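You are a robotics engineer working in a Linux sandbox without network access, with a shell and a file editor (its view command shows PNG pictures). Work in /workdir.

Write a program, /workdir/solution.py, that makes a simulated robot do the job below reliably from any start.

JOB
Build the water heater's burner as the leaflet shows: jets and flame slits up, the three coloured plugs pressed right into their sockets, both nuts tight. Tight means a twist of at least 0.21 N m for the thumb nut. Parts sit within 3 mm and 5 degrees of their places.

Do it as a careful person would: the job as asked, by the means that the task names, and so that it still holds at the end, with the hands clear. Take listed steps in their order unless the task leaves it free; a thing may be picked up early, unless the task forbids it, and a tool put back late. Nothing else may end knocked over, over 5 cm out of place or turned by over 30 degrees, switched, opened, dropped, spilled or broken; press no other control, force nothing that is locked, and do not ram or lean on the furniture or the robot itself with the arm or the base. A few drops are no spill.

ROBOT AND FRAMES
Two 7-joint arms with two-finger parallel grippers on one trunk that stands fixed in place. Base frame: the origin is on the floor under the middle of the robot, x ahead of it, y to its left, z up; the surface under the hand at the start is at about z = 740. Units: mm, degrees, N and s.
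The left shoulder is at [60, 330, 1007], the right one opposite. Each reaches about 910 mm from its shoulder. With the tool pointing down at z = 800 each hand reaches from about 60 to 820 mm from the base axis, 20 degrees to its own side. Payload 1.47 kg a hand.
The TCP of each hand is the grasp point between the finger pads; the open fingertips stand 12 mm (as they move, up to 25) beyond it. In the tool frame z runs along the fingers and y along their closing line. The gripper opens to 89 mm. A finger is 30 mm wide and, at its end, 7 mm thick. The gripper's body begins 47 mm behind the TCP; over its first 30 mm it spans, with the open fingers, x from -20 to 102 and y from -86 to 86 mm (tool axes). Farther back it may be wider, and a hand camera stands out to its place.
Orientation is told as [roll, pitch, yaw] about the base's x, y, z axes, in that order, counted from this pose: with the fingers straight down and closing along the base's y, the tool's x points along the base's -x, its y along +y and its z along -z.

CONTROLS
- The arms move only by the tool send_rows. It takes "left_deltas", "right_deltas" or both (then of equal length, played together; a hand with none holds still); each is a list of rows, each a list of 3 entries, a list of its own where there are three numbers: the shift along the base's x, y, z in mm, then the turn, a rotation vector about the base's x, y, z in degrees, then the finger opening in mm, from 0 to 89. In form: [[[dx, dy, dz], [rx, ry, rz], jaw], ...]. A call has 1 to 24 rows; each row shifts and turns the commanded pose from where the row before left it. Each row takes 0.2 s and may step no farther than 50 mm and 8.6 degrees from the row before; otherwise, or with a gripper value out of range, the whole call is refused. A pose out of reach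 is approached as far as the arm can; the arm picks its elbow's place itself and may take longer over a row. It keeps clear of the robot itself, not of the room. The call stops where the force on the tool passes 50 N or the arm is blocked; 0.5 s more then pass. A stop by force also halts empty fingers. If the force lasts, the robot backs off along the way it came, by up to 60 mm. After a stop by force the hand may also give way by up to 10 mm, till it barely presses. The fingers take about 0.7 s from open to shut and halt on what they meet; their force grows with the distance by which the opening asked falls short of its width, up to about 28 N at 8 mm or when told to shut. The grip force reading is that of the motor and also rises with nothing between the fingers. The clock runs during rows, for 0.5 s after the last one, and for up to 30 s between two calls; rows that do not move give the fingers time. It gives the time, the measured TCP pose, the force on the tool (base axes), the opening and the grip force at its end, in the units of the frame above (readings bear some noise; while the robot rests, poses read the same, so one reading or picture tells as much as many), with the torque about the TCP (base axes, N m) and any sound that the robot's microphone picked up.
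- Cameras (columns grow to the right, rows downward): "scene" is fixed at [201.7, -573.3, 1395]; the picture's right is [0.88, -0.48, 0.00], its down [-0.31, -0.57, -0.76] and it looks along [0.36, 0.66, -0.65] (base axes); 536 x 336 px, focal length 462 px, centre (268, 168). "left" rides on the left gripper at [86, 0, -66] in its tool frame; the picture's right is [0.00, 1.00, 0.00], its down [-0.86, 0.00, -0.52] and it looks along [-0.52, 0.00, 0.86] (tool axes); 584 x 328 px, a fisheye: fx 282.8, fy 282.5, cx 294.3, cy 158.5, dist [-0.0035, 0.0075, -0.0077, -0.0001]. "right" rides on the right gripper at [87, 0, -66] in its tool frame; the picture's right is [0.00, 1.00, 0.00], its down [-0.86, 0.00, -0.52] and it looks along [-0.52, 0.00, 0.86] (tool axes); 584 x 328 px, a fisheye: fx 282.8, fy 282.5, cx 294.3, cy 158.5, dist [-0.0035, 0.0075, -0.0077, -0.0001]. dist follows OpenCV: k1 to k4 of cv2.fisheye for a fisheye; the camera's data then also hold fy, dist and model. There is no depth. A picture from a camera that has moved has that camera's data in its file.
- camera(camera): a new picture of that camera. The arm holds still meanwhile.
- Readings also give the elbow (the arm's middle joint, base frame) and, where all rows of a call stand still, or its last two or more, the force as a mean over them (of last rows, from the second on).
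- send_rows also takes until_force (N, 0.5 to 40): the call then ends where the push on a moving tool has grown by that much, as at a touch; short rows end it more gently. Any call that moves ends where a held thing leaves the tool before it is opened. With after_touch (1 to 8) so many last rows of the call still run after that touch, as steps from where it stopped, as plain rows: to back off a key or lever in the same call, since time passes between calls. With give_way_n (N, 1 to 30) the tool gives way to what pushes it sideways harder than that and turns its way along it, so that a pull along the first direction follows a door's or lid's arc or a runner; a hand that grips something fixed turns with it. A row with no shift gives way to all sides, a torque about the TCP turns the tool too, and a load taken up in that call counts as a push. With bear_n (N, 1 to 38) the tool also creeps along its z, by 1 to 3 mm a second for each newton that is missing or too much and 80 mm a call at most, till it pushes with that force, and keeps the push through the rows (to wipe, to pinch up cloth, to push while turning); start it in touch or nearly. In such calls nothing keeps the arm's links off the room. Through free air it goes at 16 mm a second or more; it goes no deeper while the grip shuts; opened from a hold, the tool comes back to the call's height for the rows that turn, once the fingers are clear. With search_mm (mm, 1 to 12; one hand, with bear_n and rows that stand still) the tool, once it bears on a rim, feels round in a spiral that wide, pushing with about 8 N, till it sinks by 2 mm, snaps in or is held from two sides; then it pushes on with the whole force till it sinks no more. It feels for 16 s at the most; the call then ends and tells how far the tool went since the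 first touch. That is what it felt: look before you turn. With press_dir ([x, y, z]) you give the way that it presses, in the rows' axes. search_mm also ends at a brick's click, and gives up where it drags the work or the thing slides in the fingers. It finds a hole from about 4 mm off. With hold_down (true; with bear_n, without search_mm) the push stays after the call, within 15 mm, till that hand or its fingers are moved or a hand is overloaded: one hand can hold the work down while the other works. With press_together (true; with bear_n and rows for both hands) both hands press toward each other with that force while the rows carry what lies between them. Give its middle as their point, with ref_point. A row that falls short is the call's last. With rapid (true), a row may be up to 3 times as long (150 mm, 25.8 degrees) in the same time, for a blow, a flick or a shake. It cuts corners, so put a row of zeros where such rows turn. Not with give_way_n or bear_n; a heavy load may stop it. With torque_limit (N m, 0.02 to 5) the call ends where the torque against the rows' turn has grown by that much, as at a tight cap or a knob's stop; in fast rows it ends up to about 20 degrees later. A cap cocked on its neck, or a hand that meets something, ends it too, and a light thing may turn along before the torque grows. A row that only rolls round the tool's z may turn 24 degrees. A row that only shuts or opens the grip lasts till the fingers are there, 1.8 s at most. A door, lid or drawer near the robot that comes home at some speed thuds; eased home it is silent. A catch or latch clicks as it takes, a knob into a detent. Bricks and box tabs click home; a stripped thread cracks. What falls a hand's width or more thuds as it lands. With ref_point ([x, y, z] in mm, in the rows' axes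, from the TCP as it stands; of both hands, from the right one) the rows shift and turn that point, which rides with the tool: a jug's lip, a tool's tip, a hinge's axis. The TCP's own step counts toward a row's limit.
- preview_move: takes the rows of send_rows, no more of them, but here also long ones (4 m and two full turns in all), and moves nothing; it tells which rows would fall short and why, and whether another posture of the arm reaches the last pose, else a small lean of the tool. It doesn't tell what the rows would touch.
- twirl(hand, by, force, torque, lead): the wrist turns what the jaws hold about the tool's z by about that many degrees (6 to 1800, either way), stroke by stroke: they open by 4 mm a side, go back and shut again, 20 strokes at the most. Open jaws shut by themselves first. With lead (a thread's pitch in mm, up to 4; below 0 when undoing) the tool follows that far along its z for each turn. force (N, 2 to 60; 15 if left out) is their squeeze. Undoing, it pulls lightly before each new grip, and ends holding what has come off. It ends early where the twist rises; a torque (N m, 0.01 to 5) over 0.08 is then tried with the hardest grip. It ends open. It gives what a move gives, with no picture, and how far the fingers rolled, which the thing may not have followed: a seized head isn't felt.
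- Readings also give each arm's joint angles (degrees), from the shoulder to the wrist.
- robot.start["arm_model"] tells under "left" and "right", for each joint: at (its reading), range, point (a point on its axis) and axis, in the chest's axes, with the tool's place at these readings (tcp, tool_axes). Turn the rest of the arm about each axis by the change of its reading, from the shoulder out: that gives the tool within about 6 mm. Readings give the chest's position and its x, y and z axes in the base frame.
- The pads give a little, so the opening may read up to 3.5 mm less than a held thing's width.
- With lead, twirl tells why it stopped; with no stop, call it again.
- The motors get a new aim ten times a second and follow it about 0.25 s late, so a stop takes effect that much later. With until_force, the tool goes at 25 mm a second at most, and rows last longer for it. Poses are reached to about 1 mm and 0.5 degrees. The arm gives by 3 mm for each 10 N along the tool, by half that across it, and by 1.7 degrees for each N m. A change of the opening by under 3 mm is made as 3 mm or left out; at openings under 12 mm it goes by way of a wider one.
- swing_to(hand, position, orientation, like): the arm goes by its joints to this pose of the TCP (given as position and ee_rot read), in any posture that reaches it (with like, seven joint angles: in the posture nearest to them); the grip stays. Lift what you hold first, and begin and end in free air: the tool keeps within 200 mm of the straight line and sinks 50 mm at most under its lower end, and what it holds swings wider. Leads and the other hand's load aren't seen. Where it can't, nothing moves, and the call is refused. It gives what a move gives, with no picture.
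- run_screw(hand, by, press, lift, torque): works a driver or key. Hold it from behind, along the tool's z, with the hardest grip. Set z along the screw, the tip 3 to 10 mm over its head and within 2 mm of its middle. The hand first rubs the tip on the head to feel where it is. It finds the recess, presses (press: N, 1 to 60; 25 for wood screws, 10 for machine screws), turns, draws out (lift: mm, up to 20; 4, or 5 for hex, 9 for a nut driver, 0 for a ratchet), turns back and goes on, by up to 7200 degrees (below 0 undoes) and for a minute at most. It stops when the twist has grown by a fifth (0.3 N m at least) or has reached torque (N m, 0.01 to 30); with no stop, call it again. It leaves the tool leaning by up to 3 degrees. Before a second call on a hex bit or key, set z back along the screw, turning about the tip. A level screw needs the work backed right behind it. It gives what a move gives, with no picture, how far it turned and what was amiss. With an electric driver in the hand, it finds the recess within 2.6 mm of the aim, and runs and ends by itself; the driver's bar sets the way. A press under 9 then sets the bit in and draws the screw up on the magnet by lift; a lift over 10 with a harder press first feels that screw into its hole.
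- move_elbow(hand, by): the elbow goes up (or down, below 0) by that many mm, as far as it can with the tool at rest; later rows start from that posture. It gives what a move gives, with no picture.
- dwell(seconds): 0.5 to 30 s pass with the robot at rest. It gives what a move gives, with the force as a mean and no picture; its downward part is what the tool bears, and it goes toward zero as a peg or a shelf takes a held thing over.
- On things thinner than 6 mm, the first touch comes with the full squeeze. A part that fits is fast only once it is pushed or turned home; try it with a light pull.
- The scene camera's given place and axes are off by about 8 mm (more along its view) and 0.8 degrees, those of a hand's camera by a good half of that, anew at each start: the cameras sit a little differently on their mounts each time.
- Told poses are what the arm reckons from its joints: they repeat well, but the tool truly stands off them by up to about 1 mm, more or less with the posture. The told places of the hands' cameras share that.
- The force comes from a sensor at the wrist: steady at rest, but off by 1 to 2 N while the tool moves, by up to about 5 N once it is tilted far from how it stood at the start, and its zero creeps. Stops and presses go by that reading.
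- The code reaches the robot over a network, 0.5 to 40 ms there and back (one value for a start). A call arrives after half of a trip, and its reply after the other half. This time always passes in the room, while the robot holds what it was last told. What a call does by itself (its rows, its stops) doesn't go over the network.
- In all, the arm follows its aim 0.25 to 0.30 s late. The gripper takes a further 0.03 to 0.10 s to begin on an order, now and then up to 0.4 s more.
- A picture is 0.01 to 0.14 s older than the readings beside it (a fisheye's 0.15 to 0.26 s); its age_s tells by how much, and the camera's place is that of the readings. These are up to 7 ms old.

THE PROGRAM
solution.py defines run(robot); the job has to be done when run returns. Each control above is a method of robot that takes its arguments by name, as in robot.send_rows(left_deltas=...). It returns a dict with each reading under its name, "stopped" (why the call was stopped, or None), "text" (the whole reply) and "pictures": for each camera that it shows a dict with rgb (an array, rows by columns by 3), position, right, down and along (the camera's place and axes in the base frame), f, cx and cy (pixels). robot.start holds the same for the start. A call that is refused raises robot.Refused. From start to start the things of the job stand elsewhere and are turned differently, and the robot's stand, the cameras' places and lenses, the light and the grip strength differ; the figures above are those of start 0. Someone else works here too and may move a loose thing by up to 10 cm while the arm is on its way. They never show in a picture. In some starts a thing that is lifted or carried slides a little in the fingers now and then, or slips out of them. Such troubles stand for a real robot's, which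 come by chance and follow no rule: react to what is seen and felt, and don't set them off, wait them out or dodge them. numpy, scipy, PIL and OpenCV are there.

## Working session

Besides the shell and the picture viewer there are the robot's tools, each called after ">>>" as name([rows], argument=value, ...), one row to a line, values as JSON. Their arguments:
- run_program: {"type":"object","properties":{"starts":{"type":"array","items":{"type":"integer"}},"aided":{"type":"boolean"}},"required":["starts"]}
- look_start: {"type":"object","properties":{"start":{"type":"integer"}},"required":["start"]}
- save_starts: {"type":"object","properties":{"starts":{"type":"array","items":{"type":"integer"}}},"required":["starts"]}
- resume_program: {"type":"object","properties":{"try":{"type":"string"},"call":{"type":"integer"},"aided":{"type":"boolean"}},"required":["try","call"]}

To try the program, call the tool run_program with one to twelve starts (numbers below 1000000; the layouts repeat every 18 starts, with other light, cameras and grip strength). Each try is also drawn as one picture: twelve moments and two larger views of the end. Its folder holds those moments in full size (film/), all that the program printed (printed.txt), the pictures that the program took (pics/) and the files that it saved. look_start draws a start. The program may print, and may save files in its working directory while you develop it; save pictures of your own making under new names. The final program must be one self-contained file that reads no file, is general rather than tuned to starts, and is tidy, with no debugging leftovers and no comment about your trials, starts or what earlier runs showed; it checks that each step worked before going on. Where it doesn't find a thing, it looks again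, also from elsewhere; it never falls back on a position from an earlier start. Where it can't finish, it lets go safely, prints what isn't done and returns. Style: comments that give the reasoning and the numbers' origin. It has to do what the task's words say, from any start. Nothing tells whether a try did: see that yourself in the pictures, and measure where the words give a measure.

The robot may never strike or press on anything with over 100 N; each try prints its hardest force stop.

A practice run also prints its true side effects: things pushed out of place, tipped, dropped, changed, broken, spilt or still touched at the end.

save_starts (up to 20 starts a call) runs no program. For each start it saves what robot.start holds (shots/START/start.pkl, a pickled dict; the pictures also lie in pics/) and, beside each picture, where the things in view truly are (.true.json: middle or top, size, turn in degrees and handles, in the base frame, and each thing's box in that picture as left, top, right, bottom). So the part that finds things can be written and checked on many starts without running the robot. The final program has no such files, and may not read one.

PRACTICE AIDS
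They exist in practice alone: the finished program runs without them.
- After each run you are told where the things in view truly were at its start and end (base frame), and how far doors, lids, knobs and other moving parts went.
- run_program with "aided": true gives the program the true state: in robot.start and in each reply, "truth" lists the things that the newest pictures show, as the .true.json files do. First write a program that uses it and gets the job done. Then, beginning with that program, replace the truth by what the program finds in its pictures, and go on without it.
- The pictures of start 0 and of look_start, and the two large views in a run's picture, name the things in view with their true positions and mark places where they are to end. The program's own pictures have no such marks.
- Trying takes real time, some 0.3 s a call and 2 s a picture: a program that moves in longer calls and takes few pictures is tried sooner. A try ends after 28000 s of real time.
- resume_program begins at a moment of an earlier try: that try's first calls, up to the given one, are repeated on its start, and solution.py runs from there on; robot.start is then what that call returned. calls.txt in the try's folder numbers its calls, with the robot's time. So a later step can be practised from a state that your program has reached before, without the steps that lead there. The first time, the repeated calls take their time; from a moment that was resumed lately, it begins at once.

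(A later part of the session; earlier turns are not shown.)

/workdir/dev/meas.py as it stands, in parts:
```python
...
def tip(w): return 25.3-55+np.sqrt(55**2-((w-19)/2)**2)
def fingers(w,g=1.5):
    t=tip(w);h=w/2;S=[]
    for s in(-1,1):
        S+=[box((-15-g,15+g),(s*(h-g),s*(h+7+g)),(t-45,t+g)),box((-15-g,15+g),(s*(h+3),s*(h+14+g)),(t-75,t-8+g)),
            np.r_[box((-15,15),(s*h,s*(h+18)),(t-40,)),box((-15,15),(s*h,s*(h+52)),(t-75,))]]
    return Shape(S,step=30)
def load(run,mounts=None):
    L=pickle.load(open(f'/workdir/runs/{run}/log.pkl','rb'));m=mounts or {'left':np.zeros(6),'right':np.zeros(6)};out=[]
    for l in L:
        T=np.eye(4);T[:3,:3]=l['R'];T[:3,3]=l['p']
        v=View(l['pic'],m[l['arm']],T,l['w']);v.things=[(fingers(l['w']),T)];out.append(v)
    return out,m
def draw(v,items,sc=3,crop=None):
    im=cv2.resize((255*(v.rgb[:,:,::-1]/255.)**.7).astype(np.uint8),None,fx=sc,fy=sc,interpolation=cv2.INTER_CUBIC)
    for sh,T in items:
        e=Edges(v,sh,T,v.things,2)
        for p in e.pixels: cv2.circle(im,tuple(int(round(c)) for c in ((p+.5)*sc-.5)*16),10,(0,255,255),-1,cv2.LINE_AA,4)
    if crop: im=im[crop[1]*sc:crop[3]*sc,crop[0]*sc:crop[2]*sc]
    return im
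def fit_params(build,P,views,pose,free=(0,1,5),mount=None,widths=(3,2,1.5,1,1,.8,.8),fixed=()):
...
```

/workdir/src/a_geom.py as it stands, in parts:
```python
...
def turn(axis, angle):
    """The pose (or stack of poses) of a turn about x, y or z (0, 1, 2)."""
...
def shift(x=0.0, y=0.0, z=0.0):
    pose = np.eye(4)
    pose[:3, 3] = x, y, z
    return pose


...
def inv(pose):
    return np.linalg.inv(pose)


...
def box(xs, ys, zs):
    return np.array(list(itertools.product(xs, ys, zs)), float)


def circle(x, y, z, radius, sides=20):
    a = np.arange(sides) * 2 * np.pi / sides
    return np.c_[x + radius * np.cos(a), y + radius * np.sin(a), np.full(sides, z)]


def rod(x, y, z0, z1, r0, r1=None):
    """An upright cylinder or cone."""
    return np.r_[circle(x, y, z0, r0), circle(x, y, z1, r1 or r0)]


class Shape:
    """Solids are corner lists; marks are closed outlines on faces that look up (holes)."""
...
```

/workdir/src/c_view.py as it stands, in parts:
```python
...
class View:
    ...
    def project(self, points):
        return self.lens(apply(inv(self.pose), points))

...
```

View /tmp/b.png

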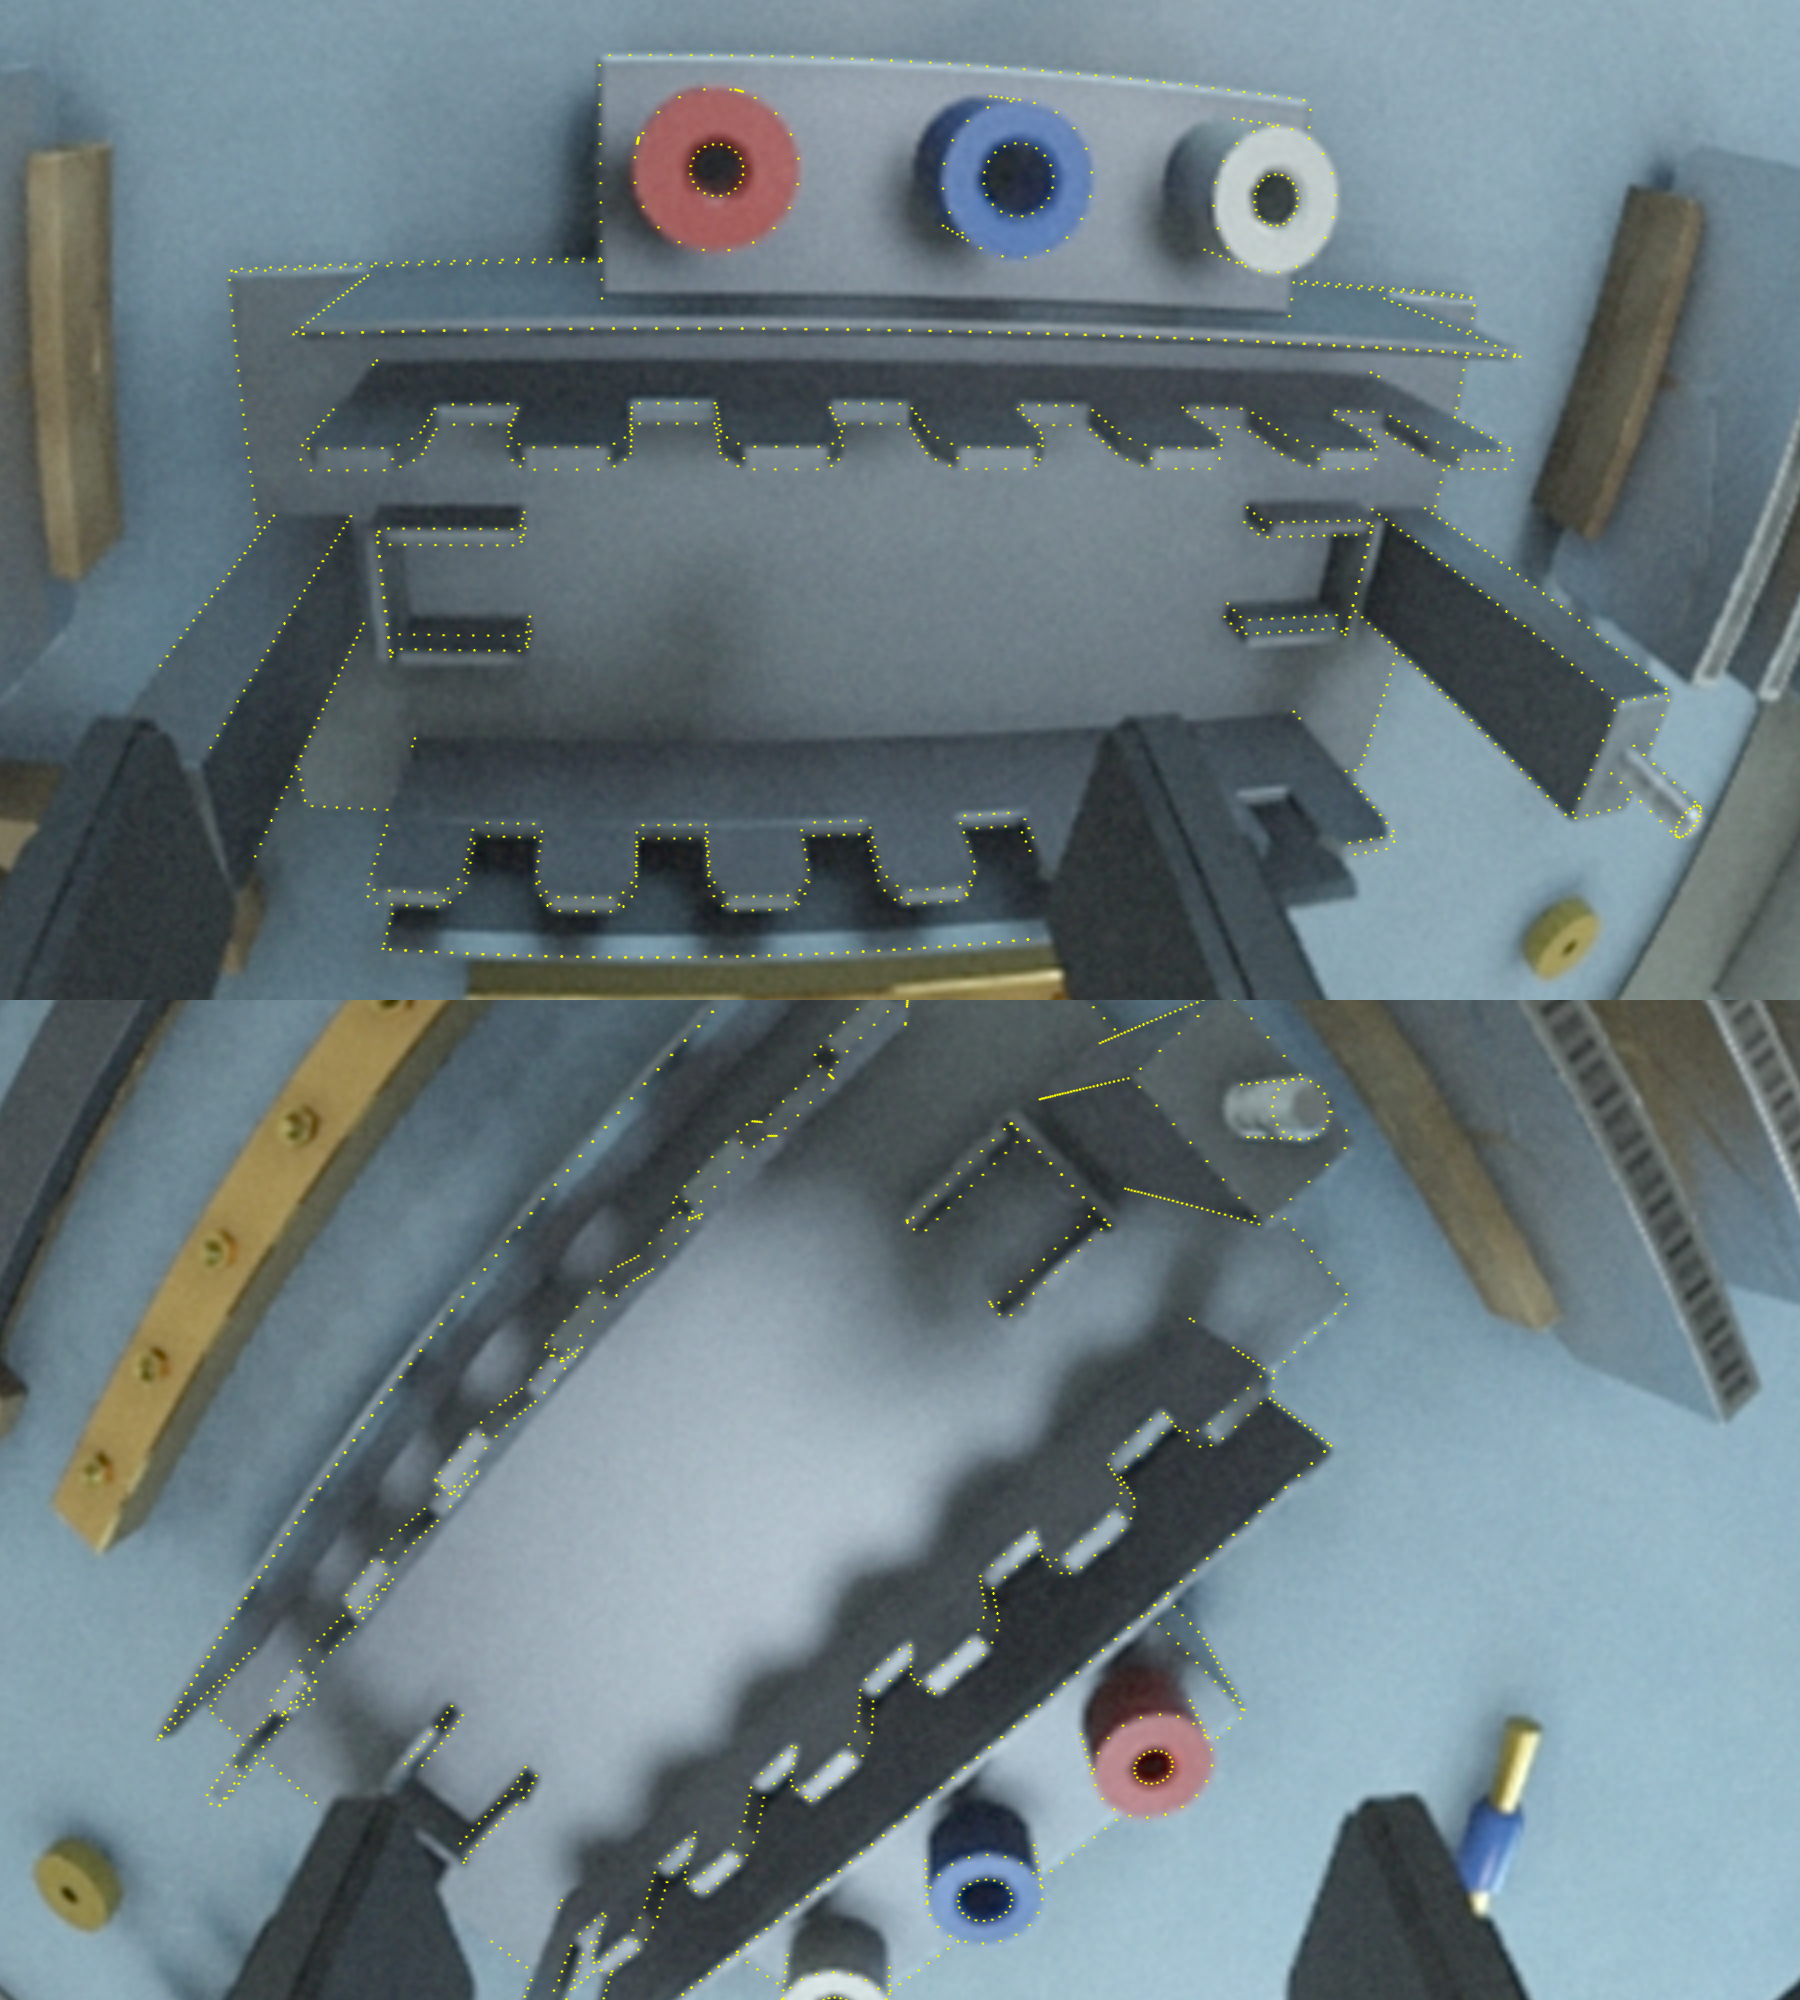

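```bash
cd /workdir/dev; export OPENBLAS_NUM_THREADS=1; cat > /tmp/t.py <<'E'
exec(open('/workdir/dev/meas.py').read())
V,m=load('005_start12');m['right'][:]=[2.81,-1.08,4.59,.19,-.03,.27]
P={'bx': 125.06, 'by': 58.61, 'bz': 3.08, 'wx': 98.26, 'wi': 55.6, 'wo': 58.6, 'wz': 47.85,'wb':1.8,'wv':3.5, 'cx': 97.64, 'ci': 38.43, 'co': 41.69, 'cz': 52.0, 'sz': 31.82, 'sw': 6.38, 'ch': 2.81, 'cv': 5.21, 'pi': 105.33, 'po': 120.93, 'py': 11.5, 'pz': 86.45, 'sx': 112.59, 'sr': 3.06, 'st': 106.08, 'kx': 55.6, 'ky': 93.91,'ki':62, 'kz': 34.53, 'oy': 78.93, 'ox': 39.98, 'orr': 10.66, 'oz': 51.7, 'h0': 3.77, 'h1': 4.97, 'h2': 3.41, 'ri': 9.5, 'ro': 12.5, 'rx': 72.02, 'rz': 15,'rb':1.8,'rv':3.5, 'ei': 95.6, 'eo': 98.6}
def build(P):
    g=type('o',(),P);S=[box((-g.bx,g.bx),(-g.by,g.by),(0,g.bz)),box((-g.kx,g.kx),(-g.ky,-g.ki),(0,g.kz))]
    for s in (-1,1):
        S+=[np.r_[box((-g.wx,g.wx),(s*g.wi,s*g.wo),(0,g.wz-g.wv)),box((-g.wx,g.wx),(s*(g.wi+g.wb),s*g.wo),(g.wz,))],box((-g.cx,g.cx),(s*g.ci,s*g.co),(0,g.sz)),box((s*g.pi,s*g.po),(-g.py,g.py),(0,g.pz)),rod(s*g.sx,0,80,g.st,g.sr)]
        S+=[np.r_[box((s*g.ei,s*g.eo),(-g.ro,g.ro),(0,g.rz-g.rv)),box((s*(g.ei+g.rb),s*g.eo),(-g.ro,g.ro),(g.rz,))]]
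        S+=[np.r_[box((s*g.rx,s*g.eo),(t*g.ri,t*g.ro),(0,g.rz-g.rv)),box((s*g.rx,s*g.eo),(t*(g.ri+g.rb),t*g.ro),(g.rz,))] for t in(-1,1)]
        for x in range(-90,91,30):
            a,b=x-15+g.sw,x+15-g.sw
            if x==-90:a=-g.cx
            if x==90:b=g.cx
            a2,b2=a+g.ch*(x>-90),b-g.ch*(x<90)
            S.append(np.r_[box((a,b),(s*g.ci,s*g.co),(10,g.cz-g.cv)),box((a2,b2),(s*g.ci,s*g.co),(g.cz,))])
    S+=[rod(x*g.ox,-g.oy,30,g.oz,g.orr) for x in(-1,0,1)]
    return Shape(S,[circle(x*g.ox,-g.oy,g.oz,r) for x,r in((-1,g.h0),(0,g.h1),(1,g.h2))],step=2.87)
F=fit_params(build,P,V[10:23],shift(574,50.1,740)@turn(2,-90),mount=m['right'],widths=(1.5,1,.8,.8))
FR=build(P);fit_params(lambda p:FR,{},V[31:33],F,free=(),mount=m['left'],widths=(6,4,3,2,1,1))
ims=[]
# fingers
for i in (0,2,3,4):
    v=V[i];T=v.tool;w=v.opening;v.things=[]
    def bf(p):
        t=tip(w);h=w/2+p['in']
        return Shape([b for s in(-1,1) for b in (box((-p['w'],p['w']),(s*h,s*(h+p['t1'])),(t-p['len'],t+p['e'])),box((-p['w2'],p['w2']),(s*(h+3),s*(h+p['t2'])),(t-p['len'],t-p['st'])))],step=1.9)
    p=dict(w=15,w2=15.1,t1=7,t2=13.5,st=9,len=42,e=0);p['in']=0
    fit_params(bf,p,[v],T,free=(1,),widths=(4,3,2,1,1),fixed=('w','w2'));print(w,(inv(T)@T)[1,3])
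    if i in(0,3): ims.append(draw(v,[(bf(p),T)],3,(70,180,520,328)))
    v.things=[(fingers(w),T)]
def bp(p): return Shape([rod(0,0,-p['pl'],0,p['pr']),rod(0,0,0,p['bl'],p['br']),rod(0,0,p['bl'],p['tl'],p['t0'],p['t1'])],step=1.9)
for name,c,y,vs,p in (('blue',(384,-27),-46,[6,7,8,9],dict(pl=16,pr=4.5,bl=22,br=7.5,tl=44,t0=3.5,t1=4.5)),('red',(714,-210),31+0,[25,27,28],dict(pl=16,pr=3,bl=22,br=7.5,tl=44,t0=2,t1=2)),('white',(757,-92),159,[27,28,32],dict(pl=16,pr=3.5,bl=22,br=7.5,tl=44,t0=1.2,t1=1.2))):
    T=shift(*c,747.5)@turn(2,y)@turn(1,90)@shift(z=-14)
    T=fit_params(lambda _:bp(p),{},[V[i] for i in vs],T,free=(1,2,3),widths=(4,3,2))
    T=fit_params(bp,p,[V[i] for i in vs],T,free=(0,1,2,3),widths=(2,1.5,1,1))
    v=V[vs[-1] if name=='blue' else vs[1]];u=v.project(T[:3,3]).astype(int);u=np.clip(u,(75,50),(500,270));ims.append(draw(v,[(bp(p),T)],3,(u[0]-75,u[1]-50,u[0]+75,u[1]+50)))
def bb(p): return Shape([np.r_[box((-p['l'],p['l']),(-p['w'],p['w']),(p['cv'],p['h'])),box((-p['l']+p['ch'],p['l']-p['ch']),(-p['w'],p['w']),(0,))]],step=2.9)
p=dict(l=55,w=6,h=55,cv=4,ch=4)
for c in ((527,-116),(523,-150),(520,-184)):
    T=fit_params(bb,p,V[23:27],shift(*c,748)@turn(2,-6),widths=(2,1,1),fixed=('cv','ch'))
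def bn(p): return Shape([rod(0,0,0,p['h'],p['r'])],[circle(0,0,p['h'],p['hr'])])
fit_params(bn,dict(h=14,r=14,hr=3),V[29:31],shift(637,264,740),free=(0,1))
def bm(p): return Shape([box((-p['l'],p['l']),(-p['w'],p['w']),(0,p['h']))],step=2.9)
fit_params(bm,dict(l=95,w=9,h=20),[V[i] for i in(11,12,13,14,15,16,27,31,32)],shift(682,54,740)@turn(2,-89))
p=dict(l=48,w=16,h=22);fit_params(bm,p,[V[i] for i in(24,25,26,27,28)],shift(648,-150,740)@turn(2,-90),widths=(6,4,3,2,1,1))
def bs(p): return Shape([box((-p['l'],p['l']),(-p['w'],p['w']),(p['b'],p['h']))],[circle(s*p['hx'],0,p['h'],p['hr']) for s in(-1,1)],step=2.9)
p=dict(l=125,w=11,h=9,b=0,hx=113,hr=3.5);T=fit_params(bs,p,[V[i] for i in(12,13,15,16,27,28,30,31,32)],shift(739,72,752)@turn(2,-88))
ims.append(draw(V[27],[(bs(p),T)],6,(0,0,225,110)))
cv2.imwrite('/tmp/b.png',np.vstack([ims[0],ims[1],np.hstack(ims[2:5]),ims[5]]))
E
time python3 /tmp/t.py
```

```text
{'bx': 124.9, 'by': 58.6, 'bz': 3.35, 'wx': 97.74, 'wi': 55.3, 'wo': 58.83, 'wz': 47.95, 'wb': 1.86, 'wv': 3.74, 'cx': 97.68, 'ci': 38.44, 'co': 41.71, 'cz': 52.0, 'sz': 31.83, 'sw': 6.38, 'ch': 2.81, 'cv': 5.21, 'pi': 105.38, 'po': 120.98, 'py': 11.5, 'pz': 86.45, 'sx': 112.61, 'sr': 2.97, 'st': 106.4, 'kx': 55.63, 'ky': 93.96, 'ki': 62.09, 'kz': 34.56, 'oy': 78.96, 'ox': 39.99, 'orr': 10.66, 'oz': 51.68, 'h0': 3.76, 'h1': 4.96, 'h2': 3.4, 'ri': 9.45, 'ro': 11.44, 'rx': 72.16, 'rz': 15.65, 'rb': 1.77, 'rv': 4.5, 'ei': 95.67, 'eo': 97.43} pose [573.97  50.12 740.  ] -89.99 mount [ 2.85 -1.23  4.55  0.15 -0.05  0.26] med res 0.33
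{} pose [573.97  50.12 740.  ] -89.99 mount [ 4.42 -1.35  1.23 -0.17 -0.66 -0.04] med res 0.35
{'w': 15.0, 'w2': 15.1, 't1': 7.72, 't2': 12.03, 'st': 9.06, 'len': 41.77, 'e': -3.15, 'in': -0.62} pose [ 400.35 -179.16  790.3 ] 150.0 mount None med res 0.39
88.8 -1.4210854715202004e-14
{'w': 15.0, 'w2': 15.1, 't1': 7.15, 't2': 12.85, 'st': 10.2, 'len': 41.43, 'e': -2.57, 'in': -0.15} pose [ 399.72 -179.44  789.6 ] 150.0 mount None med res 0.57
40.0 1.4210854715202004e-14
{'w': 15.0, 'w2': 15.1, 't1': 6.97, 't2': 10.83, 'st': 10.14, 'len': 42.8, 'e': -2.36, 'in': 0.1} pose [ 400.56 -179.82  789.6 ] 150.0 mount None med res 0.28
27.6 2.842170943040401e-14
{'w': 15.0, 'w2': 15.1, 't1': 6.95, 't2': 11.55, 'st': 8.61, 'len': 42.8, 'e': -2.36, 'in': 0.04} pose [ 400.01 -179.91  790.  ] 150.0 mount None med res 0.42
14.8 -7.105427357601002e-15
{} pose [374.93 -16.65 747.5 ] -46.0 mount None med res 0.67
{'pl': 14.6, 'pr': 4.62, 'bl': 22.04, 'br': 7.02, 'tl': 45.01, 't0': 3.45, 't1': 4.5} pose [374.09 -15.81 747.89] -46.0 mount None med res 0.4
{} pose [ 703.03 -217.49  747.5 ] 31.0 mount None med res 0.57
{'pl': 14.58, 'pr': 2.68, 'bl': 22.7, 'br': 6.91, 'tl': 44.87, 't0': 3.02, 't1': 2.13} pose [ 702.34 -217.77  747.35] 31.0 mount None med res 0.23
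{} pose [773.35 -96.87 747.5 ] 159.0 mount None med res 0.83
{'pl': 16.77, 'pr': 2.38, 'bl': 21.93, 'br': 7.37, 'tl': 43.64, 't0': 1.97, 't1': 0.88} pose [773.87 -96.72 747.45] 159.0 mount None med res 0.5
{'l': 54.54, 'w': 5.67, 'h': 54.45, 'cv': 4.0, 'ch': 4.0} pose [ 528.05 -115.94  748.  ] -6.19 mount None med res 0.37
{'l': 54.56, 'w': 5.88, 'h': 54.49, 'cv': 4.0, 'ch': 4.0} pose [ 524.49 -149.79  748.  ] -6.24 mount None med res 0.38
{'l': 54.4, 'w': 5.81, 'h': 54.21, 'cv': 4.0, 'ch': 4.0} pose [ 520.76 -183.63  748.  ] -6.34 mount None med res 0.43
{'h': 10.83, 'r': 14.07, 'hr': 3.06} pose [637.03 264.33 740.  ] 0.0 mount None med res 0.32
{'l': 94.66, 'w': 8.3, 'h': 19.2} pose [682.73  54.25 740.  ] -88.96 mount None med res 0.35
{'l': 45.18, 'w': 20.05, 'h': 22.9} pose [ 648.99 -149.92  740.  ] -89.97 mount None med res 0.19
{'l': 124.54, 'w': 11.08, 'h': 8.86, 'b': 1.47, 'hx': 112.64, 'hr': 3.41} pose [740.11  71.91 752.  ] -87.98 mount None med res 0.25
real	0m33.836s
user	0m32.521s
sys	0m0.864s
```

View /tmp/b.png

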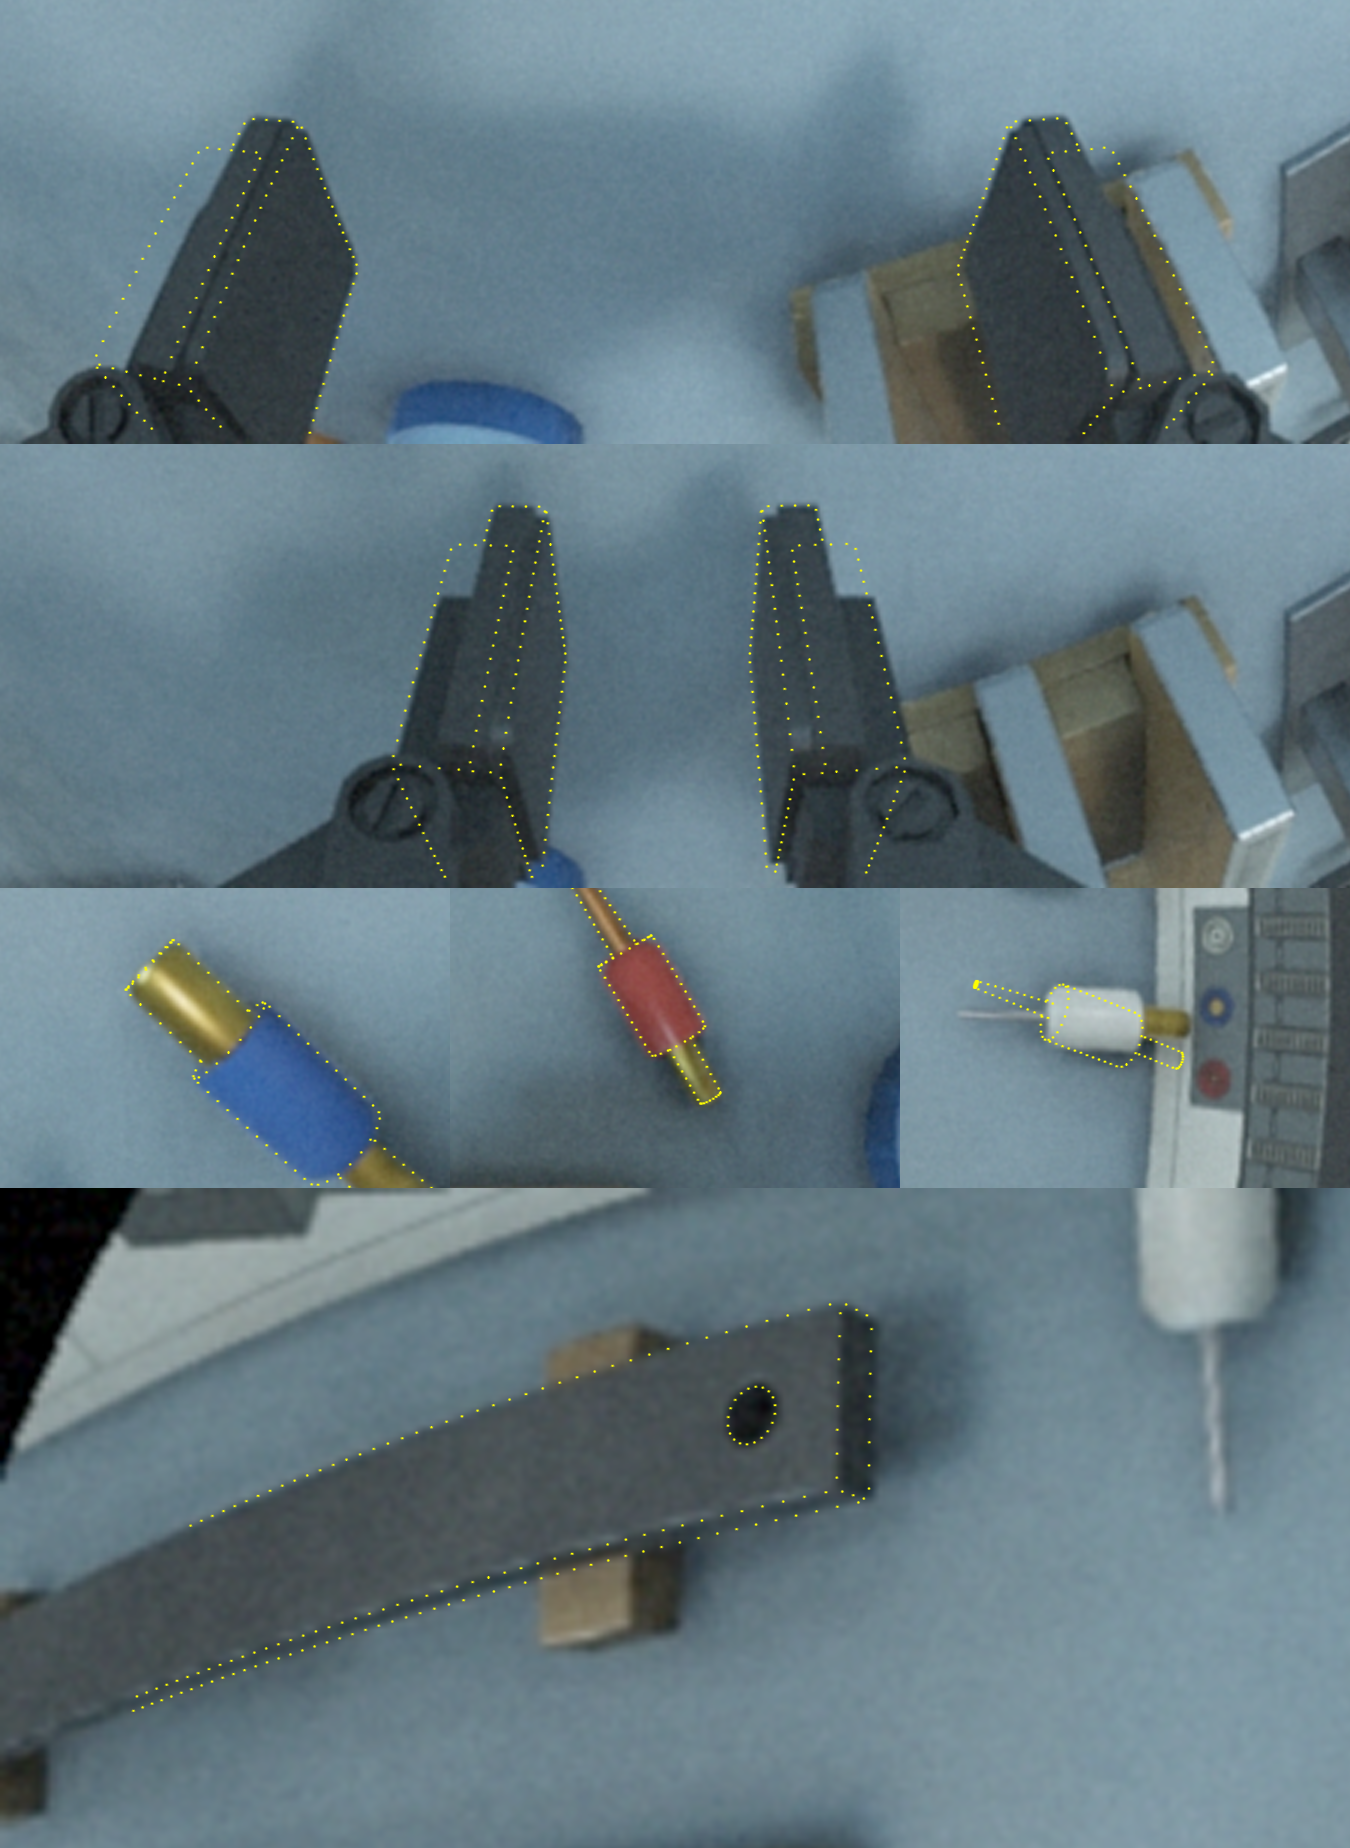

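```bash
cd /workdir && ls -la . dev src runs && cat src/a_geom.py src/c_view.py
```

```text
.:
total 40
drwxr-xr-x  8 agent agent 4096 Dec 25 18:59 .
drwxr-xr-x 22 root  root  4096 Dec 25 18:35 ..
drwxr-xr-x  2 agent agent 4096 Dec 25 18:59 dev
drwxr-xr-x  2 agent agent 4096 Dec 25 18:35 pics
drwxr-xr-x  8 agent agent 4096 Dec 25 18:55 runs
drwxr-xr-x 20 agent agent 4096 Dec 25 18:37 shots
-rw-r--r--  1 agent agent 5950 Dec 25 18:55 solution.py
drwxr-xr-x  2 agent agent 4096 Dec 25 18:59 src
drwxr-xr-x  3 agent agent 4096 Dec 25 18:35 start0

dev:
total 36
drwxr-xr-x 2 agent agent 4096 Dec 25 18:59 .
drwxr-xr-x 8 agent agent 4096 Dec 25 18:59 ..
-rw-r--r-- 1 agent agent 2074 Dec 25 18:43 kin.py
-rw-r--r-- 1 agent agent 1066 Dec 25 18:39 lib0.py
-rw-r--r-- 1 agent agent 3155 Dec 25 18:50 lib1.py
-rw-r--r-- 1 agent agent  522 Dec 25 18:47 logm.py
-rw-r--r-- 1 agent agent 2888 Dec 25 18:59 meas.py
-rw-r--r-- 1 agent agent  549 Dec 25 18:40 mont.py
-rw-r--r-- 1 agent agent 1032 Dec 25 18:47 v0.py

runs:
total 32
drwxr-xr-x 8 agent agent 4096 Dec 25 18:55 .
drwxr-xr-x 8 agent agent 4096 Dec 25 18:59 ..
drwxr-xr-x 3 agent agent 4096 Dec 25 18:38 002_start1
drwxr-xr-x 4 agent agent 4096 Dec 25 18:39 003_start0
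drwxr-xr-x 4 agent agent 4096 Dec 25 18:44 004_start12
drwxr-xr-x 4 agent agent 4096 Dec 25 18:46 005_start12
drwxr-xr-x 4 agent agent 4096 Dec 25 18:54 006_start12
drwxr-xr-x 4 agent agent 4096 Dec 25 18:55 007_start5

src:
total 24
drwxr-xr-x 2 agent agent 4096 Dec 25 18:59 .
drwxr-xr-x 8 agent agent 4096 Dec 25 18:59 ..
-rw-r--r-- 1 agent agent 5129 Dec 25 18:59 a_geom.py
-rw-r--r-- 1 agent agent 4421 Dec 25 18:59 c_view.py
import itertools

import cv2
import numpy as np
from scipy.optimize import least_squares
from scipy.spatial import ConvexHull
from scipy.spatial.transform import Rotation

# ---------------------------------------------------------------------------------------------
# Poses. A pose is a 4 x 4 matrix; lengths are in mm, angles in degrees.
# ---------------------------------------------------------------------------------------------

TABLE = 740.0  # height of the work top, from the task
DOWN = np.diag([-1.0, 1.0, -1.0, 1.0])  # the tool at zero roll, pitch and yaw


def turn(axis, angle):
    """The pose (or stack of poses) of a turn about x, y or z (0, 1, 2)."""
    angle = np.radians(angle)
    i, j = (axis + 1) % 3, (axis + 2) % 3
    pose = np.tile(np.eye(4), np.shape(angle) + (1, 1))
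    pose[..., i, i] = pose[..., j, j] = np.cos(angle)
    pose[..., j, i], pose[..., i, j] = np.sin(angle), -np.sin(angle)
    return pose


def shift(x=0.0, y=0.0, z=0.0):
    pose = np.eye(4)
    pose[:3, 3] = x, y, z
    return pose


def nudge(six):
    """The pose of a shift and a rotation vector."""
    pose = shift(*six[:3])
    pose[:3, :3] = Rotation.from_rotvec(six[3:], degrees=True).as_matrix()
    return pose


def rotvec(pose):
    return Rotation.from_matrix(pose[:3, :3]).as_rotvec(degrees=True)


def inv(pose):
    return np.linalg.inv(pose)


def apply(pose, points):
    return np.asarray(points, float) @ pose[:3, :3].T + pose[:3, 3]


def norm(vectors):
    return np.linalg.norm(vectors, axis=-1)


def heading(vector):
    return np.degrees(np.arctan2(vector[1], vector[0]))


def gap(a, b):
    """Distance and angle between two poses."""
    return norm(a[:3, 3] - b[:3, 3]), norm(rotvec(inv(a) @ b))


# ---------------------------------------------------------------------------------------------
# Shapes: unions of convex solids, with sample points along their edges.
# ---------------------------------------------------------------------------------------------


def box(xs, ys, zs):
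    return np.array(list(itertools.product(xs, ys, zs)), float)


def circle(x, y, z, radius, sides=20):
    a = np.arange(sides) * 2 * np.pi / sides
    return np.c_[x + radius * np.cos(a), y + radius * np.sin(a), np.full(sides, z)]


def rod(x, y, z0, z1, r0, r1=None):
    """An upright cylinder or cone."""
    return np.r_[circle(x, y, z0, r0), circle(x, y, z1, r1 or r0)]


class Shape:
    """Solids are corner lists; marks are closed outlines on faces that look up (holes)."""

    def __init__(self, solids, marks=(), step=3.0):
        self.solids = solids
        planes, edges = [], []
        for index, corners in enumerate(solids):
            hull = ConvexHull(corners)
            planes.append(np.unique(hull.equations.round(5) + 0.0, axis=0))
            for face, others in enumerate(hull.neighbors):
                for k, other in enumerate(others):
                    n1, n2 = hull.equations[[face, other], :3]
                    if face < other and n1 @ n2 < 0.999:
                        a, b = corners[np.delete(hull.simplices[face], k)]
                        edges.append((a, b, n1, n2, n1 @ n2 < 0.8, index))
        up = np.array([0.0, 0.0, 1.0])
        for outline in marks:
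            edges += [(a, b, up, up, True, -1) for a, b in zip(outline, np.roll(outline, 1, 0))]
        self.planes = np.concatenate(planes)
        self.first = np.cumsum([0] + [len(p) for p in planes[:-1]])
        rows = []
        for a, b, n1, n2, sharp, index in edges:
            count = max(1, round(norm(b - a) / step))
            rows += [np.r_[a + (b - a) * (i + 0.5) / count, (b - a) / norm(b - a), n1, n2, sharp, index]
                     for i in range(count)]
        rows = np.array(rows)
        # Where two solids join there is no edge to be seen.
        depth = np.maximum.reduceat(rows[:, :3] @ self.planes[:, :3].T + self.planes[:, 3], self.first, 1)
        rows = rows[((depth < 0.05).sum(1) < 2) | (rows[:, 13] < 0)]
        self.points, self.tangents, self.n1, self.n2 = (rows[:, i:i + 3] for i in (0, 3, 6, 9))
        self.sharp, self.solid = rows[:, 12] > 0, rows[:, 13].astype(int)
        self.corners = np.concatenate(solids)

    def hides(self, points, eye):
        """Which of the points the shape hides from the eye (all in the shape's own axes)."""
        height = points @ self.planes[:, :3].T + self.planes[:, 3]
        rate = (eye - points) @ self.planes[:, :3].T + 1e-9
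        at = -height / rate
        enter = np.maximum.reduceat(np.where(rate < 0, at, 0), self.first, 1)
        leave = np.minimum.reduceat(np.where(rate > 0, at, 1), self.first, 1)
        return (np.maximum(enter, 0) < np.minimum(leave, 1)).any(1)

    def shown(self, eye):
        """Indices of the edge samples that the eye sees: outlines and sharp creases."""
        one = np.sum((eye - self.points) * self.n1, 1) > 0
        two = np.sum((eye - self.points) * self.n2, 1) > 0
        seen = np.flatnonzero((one != two) | (one & two & self.sharp))
        lifted = self.points[seen] + 0.2 * (self.n1[seen] + self.n2[seen])
        return seen[~self.hides(lifted, eye)]


# ---------------------------------------------------------------------------------------------
# Pictures, and fitting shapes to their edges.
# ---------------------------------------------------------------------------------------------


def sample(image, pixels):
    """Bilinear look-up for a 2-D array of pixel places."""
    pixels = pixels.astype(np.float32)
    return cv2.remap(image, pixels[..., 0], pixels[..., 1], cv2.INTER_LINEAR)


class View:
    """A picture of a hand camera. `mount` is that camera's correction, shared by its pictures."""

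    def __init__(self, picture, mount, tool, opening):
        self.mount, self.tool, self.opening = mount, tool, opening
        self.told = np.eye(4)
        self.told[:3] = np.array([picture[k] for k in ("right", "down", "along", "position")]).T
        self.focal = np.array([picture["f"], picture["fy"]])
        self.centre = np.array([picture["cx"], picture["cy"]])
        self.dist = np.asarray(picture["dist"], float)
        self.rgb = picture["rgb"]
        self.size = np.array(self.rgb.shape[1::-1])
        # The square root evens out the contrast between the dark frame and the light parts.
        self.tone = cv2.GaussianBlur(np.sqrt(self.rgb.astype(np.float32) / 255), (0, 0), 0.6)
        self.things = []

    @property
    def pose(self):
        return self.told @ nudge(self.mount)

    def lens(self, local):
        """Pixels of points given in the camera's axes (OpenCV's fisheye model)."""
        radius = np.hypot(local[..., 0], local[..., 1]) + 1e-9
        angle = np.arctan2(radius, local[..., 2])
        bent = angle * np.polyval(np.r_[self.dist[::-1], 1], np.minimum(angle, 1.3) ** 2)
        return local[..., :2] * (bent / radius)[..., None] * self.focal + self.centre

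    def project(self, points):
        return self.lens(apply(inv(self.pose), points))

    def covers(self, pixels, margin=3):
        """Which pixels lie in the picture and inside the lens's image circle."""
        inside = ((pixels >= margin) & (pixels < self.size - 1 - margin)).all(-1)
        return inside & (norm((pixels - self.centre) / self.focal) < 1.0)


class Edges:
    """The edges of a shape that one view should show, and where it really shows them."""

    def __init__(self, view, shape, pose, blockers, reach):
        self.view = view
        eye = view.pose[:3, 3]
        index = shape.shown(apply(inv(pose), eye))
        index = index[view.covers(view.project(apply(pose, shape.points[index])))]
        for other, place in blockers:
            back = inv(place)
            index = index[~other.hides(apply(back @ pose, shape.points[index]), apply(back, eye))]
        self.points, self.solid = shape.points[index], shape.solid[index]
        self.pixels = view.project(apply(pose, self.points))
        along = view.project(apply(pose, self.points + shape.tangents[index])) - self.pixels
        # Edges that are seen end-on count for little.
        self.weight = np.minimum(norm(along), 1.0)
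        along /= norm(along)[:, None] + 1e-9
        self.normals = along[:, ::-1] * [1, -1]
        self.offsets = np.arange(-reach, reach + 0.1, 0.5)
        self.strength = np.zeros((0, len(self.offsets)))
        if len(index):
            steps = np.arange(-reach - 0.5, reach + 0.6, 0.5)[:, None]
            line = self.pixels[:, None] + steps * self.normals[:, None]
            tone = sum(sample(view.tone, line + k * along[:, None]) for k in (-1.2, 0, 1.2)) / 3
            self.strength = norm(tone[:, 2:] - tone[:, :-2])

    def moved(self, pose):
        """How far each sample moves across its edge if the shape stands at this pose."""
        return np.sum((self.view.project(apply(pose, self.points)) - self.pixels) * self.normals, 1)

    def nearest(self, width):
        """Offset and trust of the best edge in the picture near each sample."""
        s = self.strength
        left, mid, right = s[:, :-2], s[:, 1:-1], s[:, 2:]
        trust = mid ** 2 / (mid ** 2 + EDGE ** 2) * ((mid >= left) & (mid > right))
        best = np.argmax(trust * np.exp(-0.5 * (self.offsets[1:-1] / width) ** 2), 1)
        at = np.arange(len(s)), best
        fine = 0.25 * (right[at] - left[at]) / (2 * mid[at] - left[at] - right[at] + 1e-9)
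        return self.offsets[1:-1][best] + np.clip(fine, -0.25, 0.25), trust[at] * self.weight


EDGE = 0.025  # a step in tone per pixel that is about three times the cameras' grain
```

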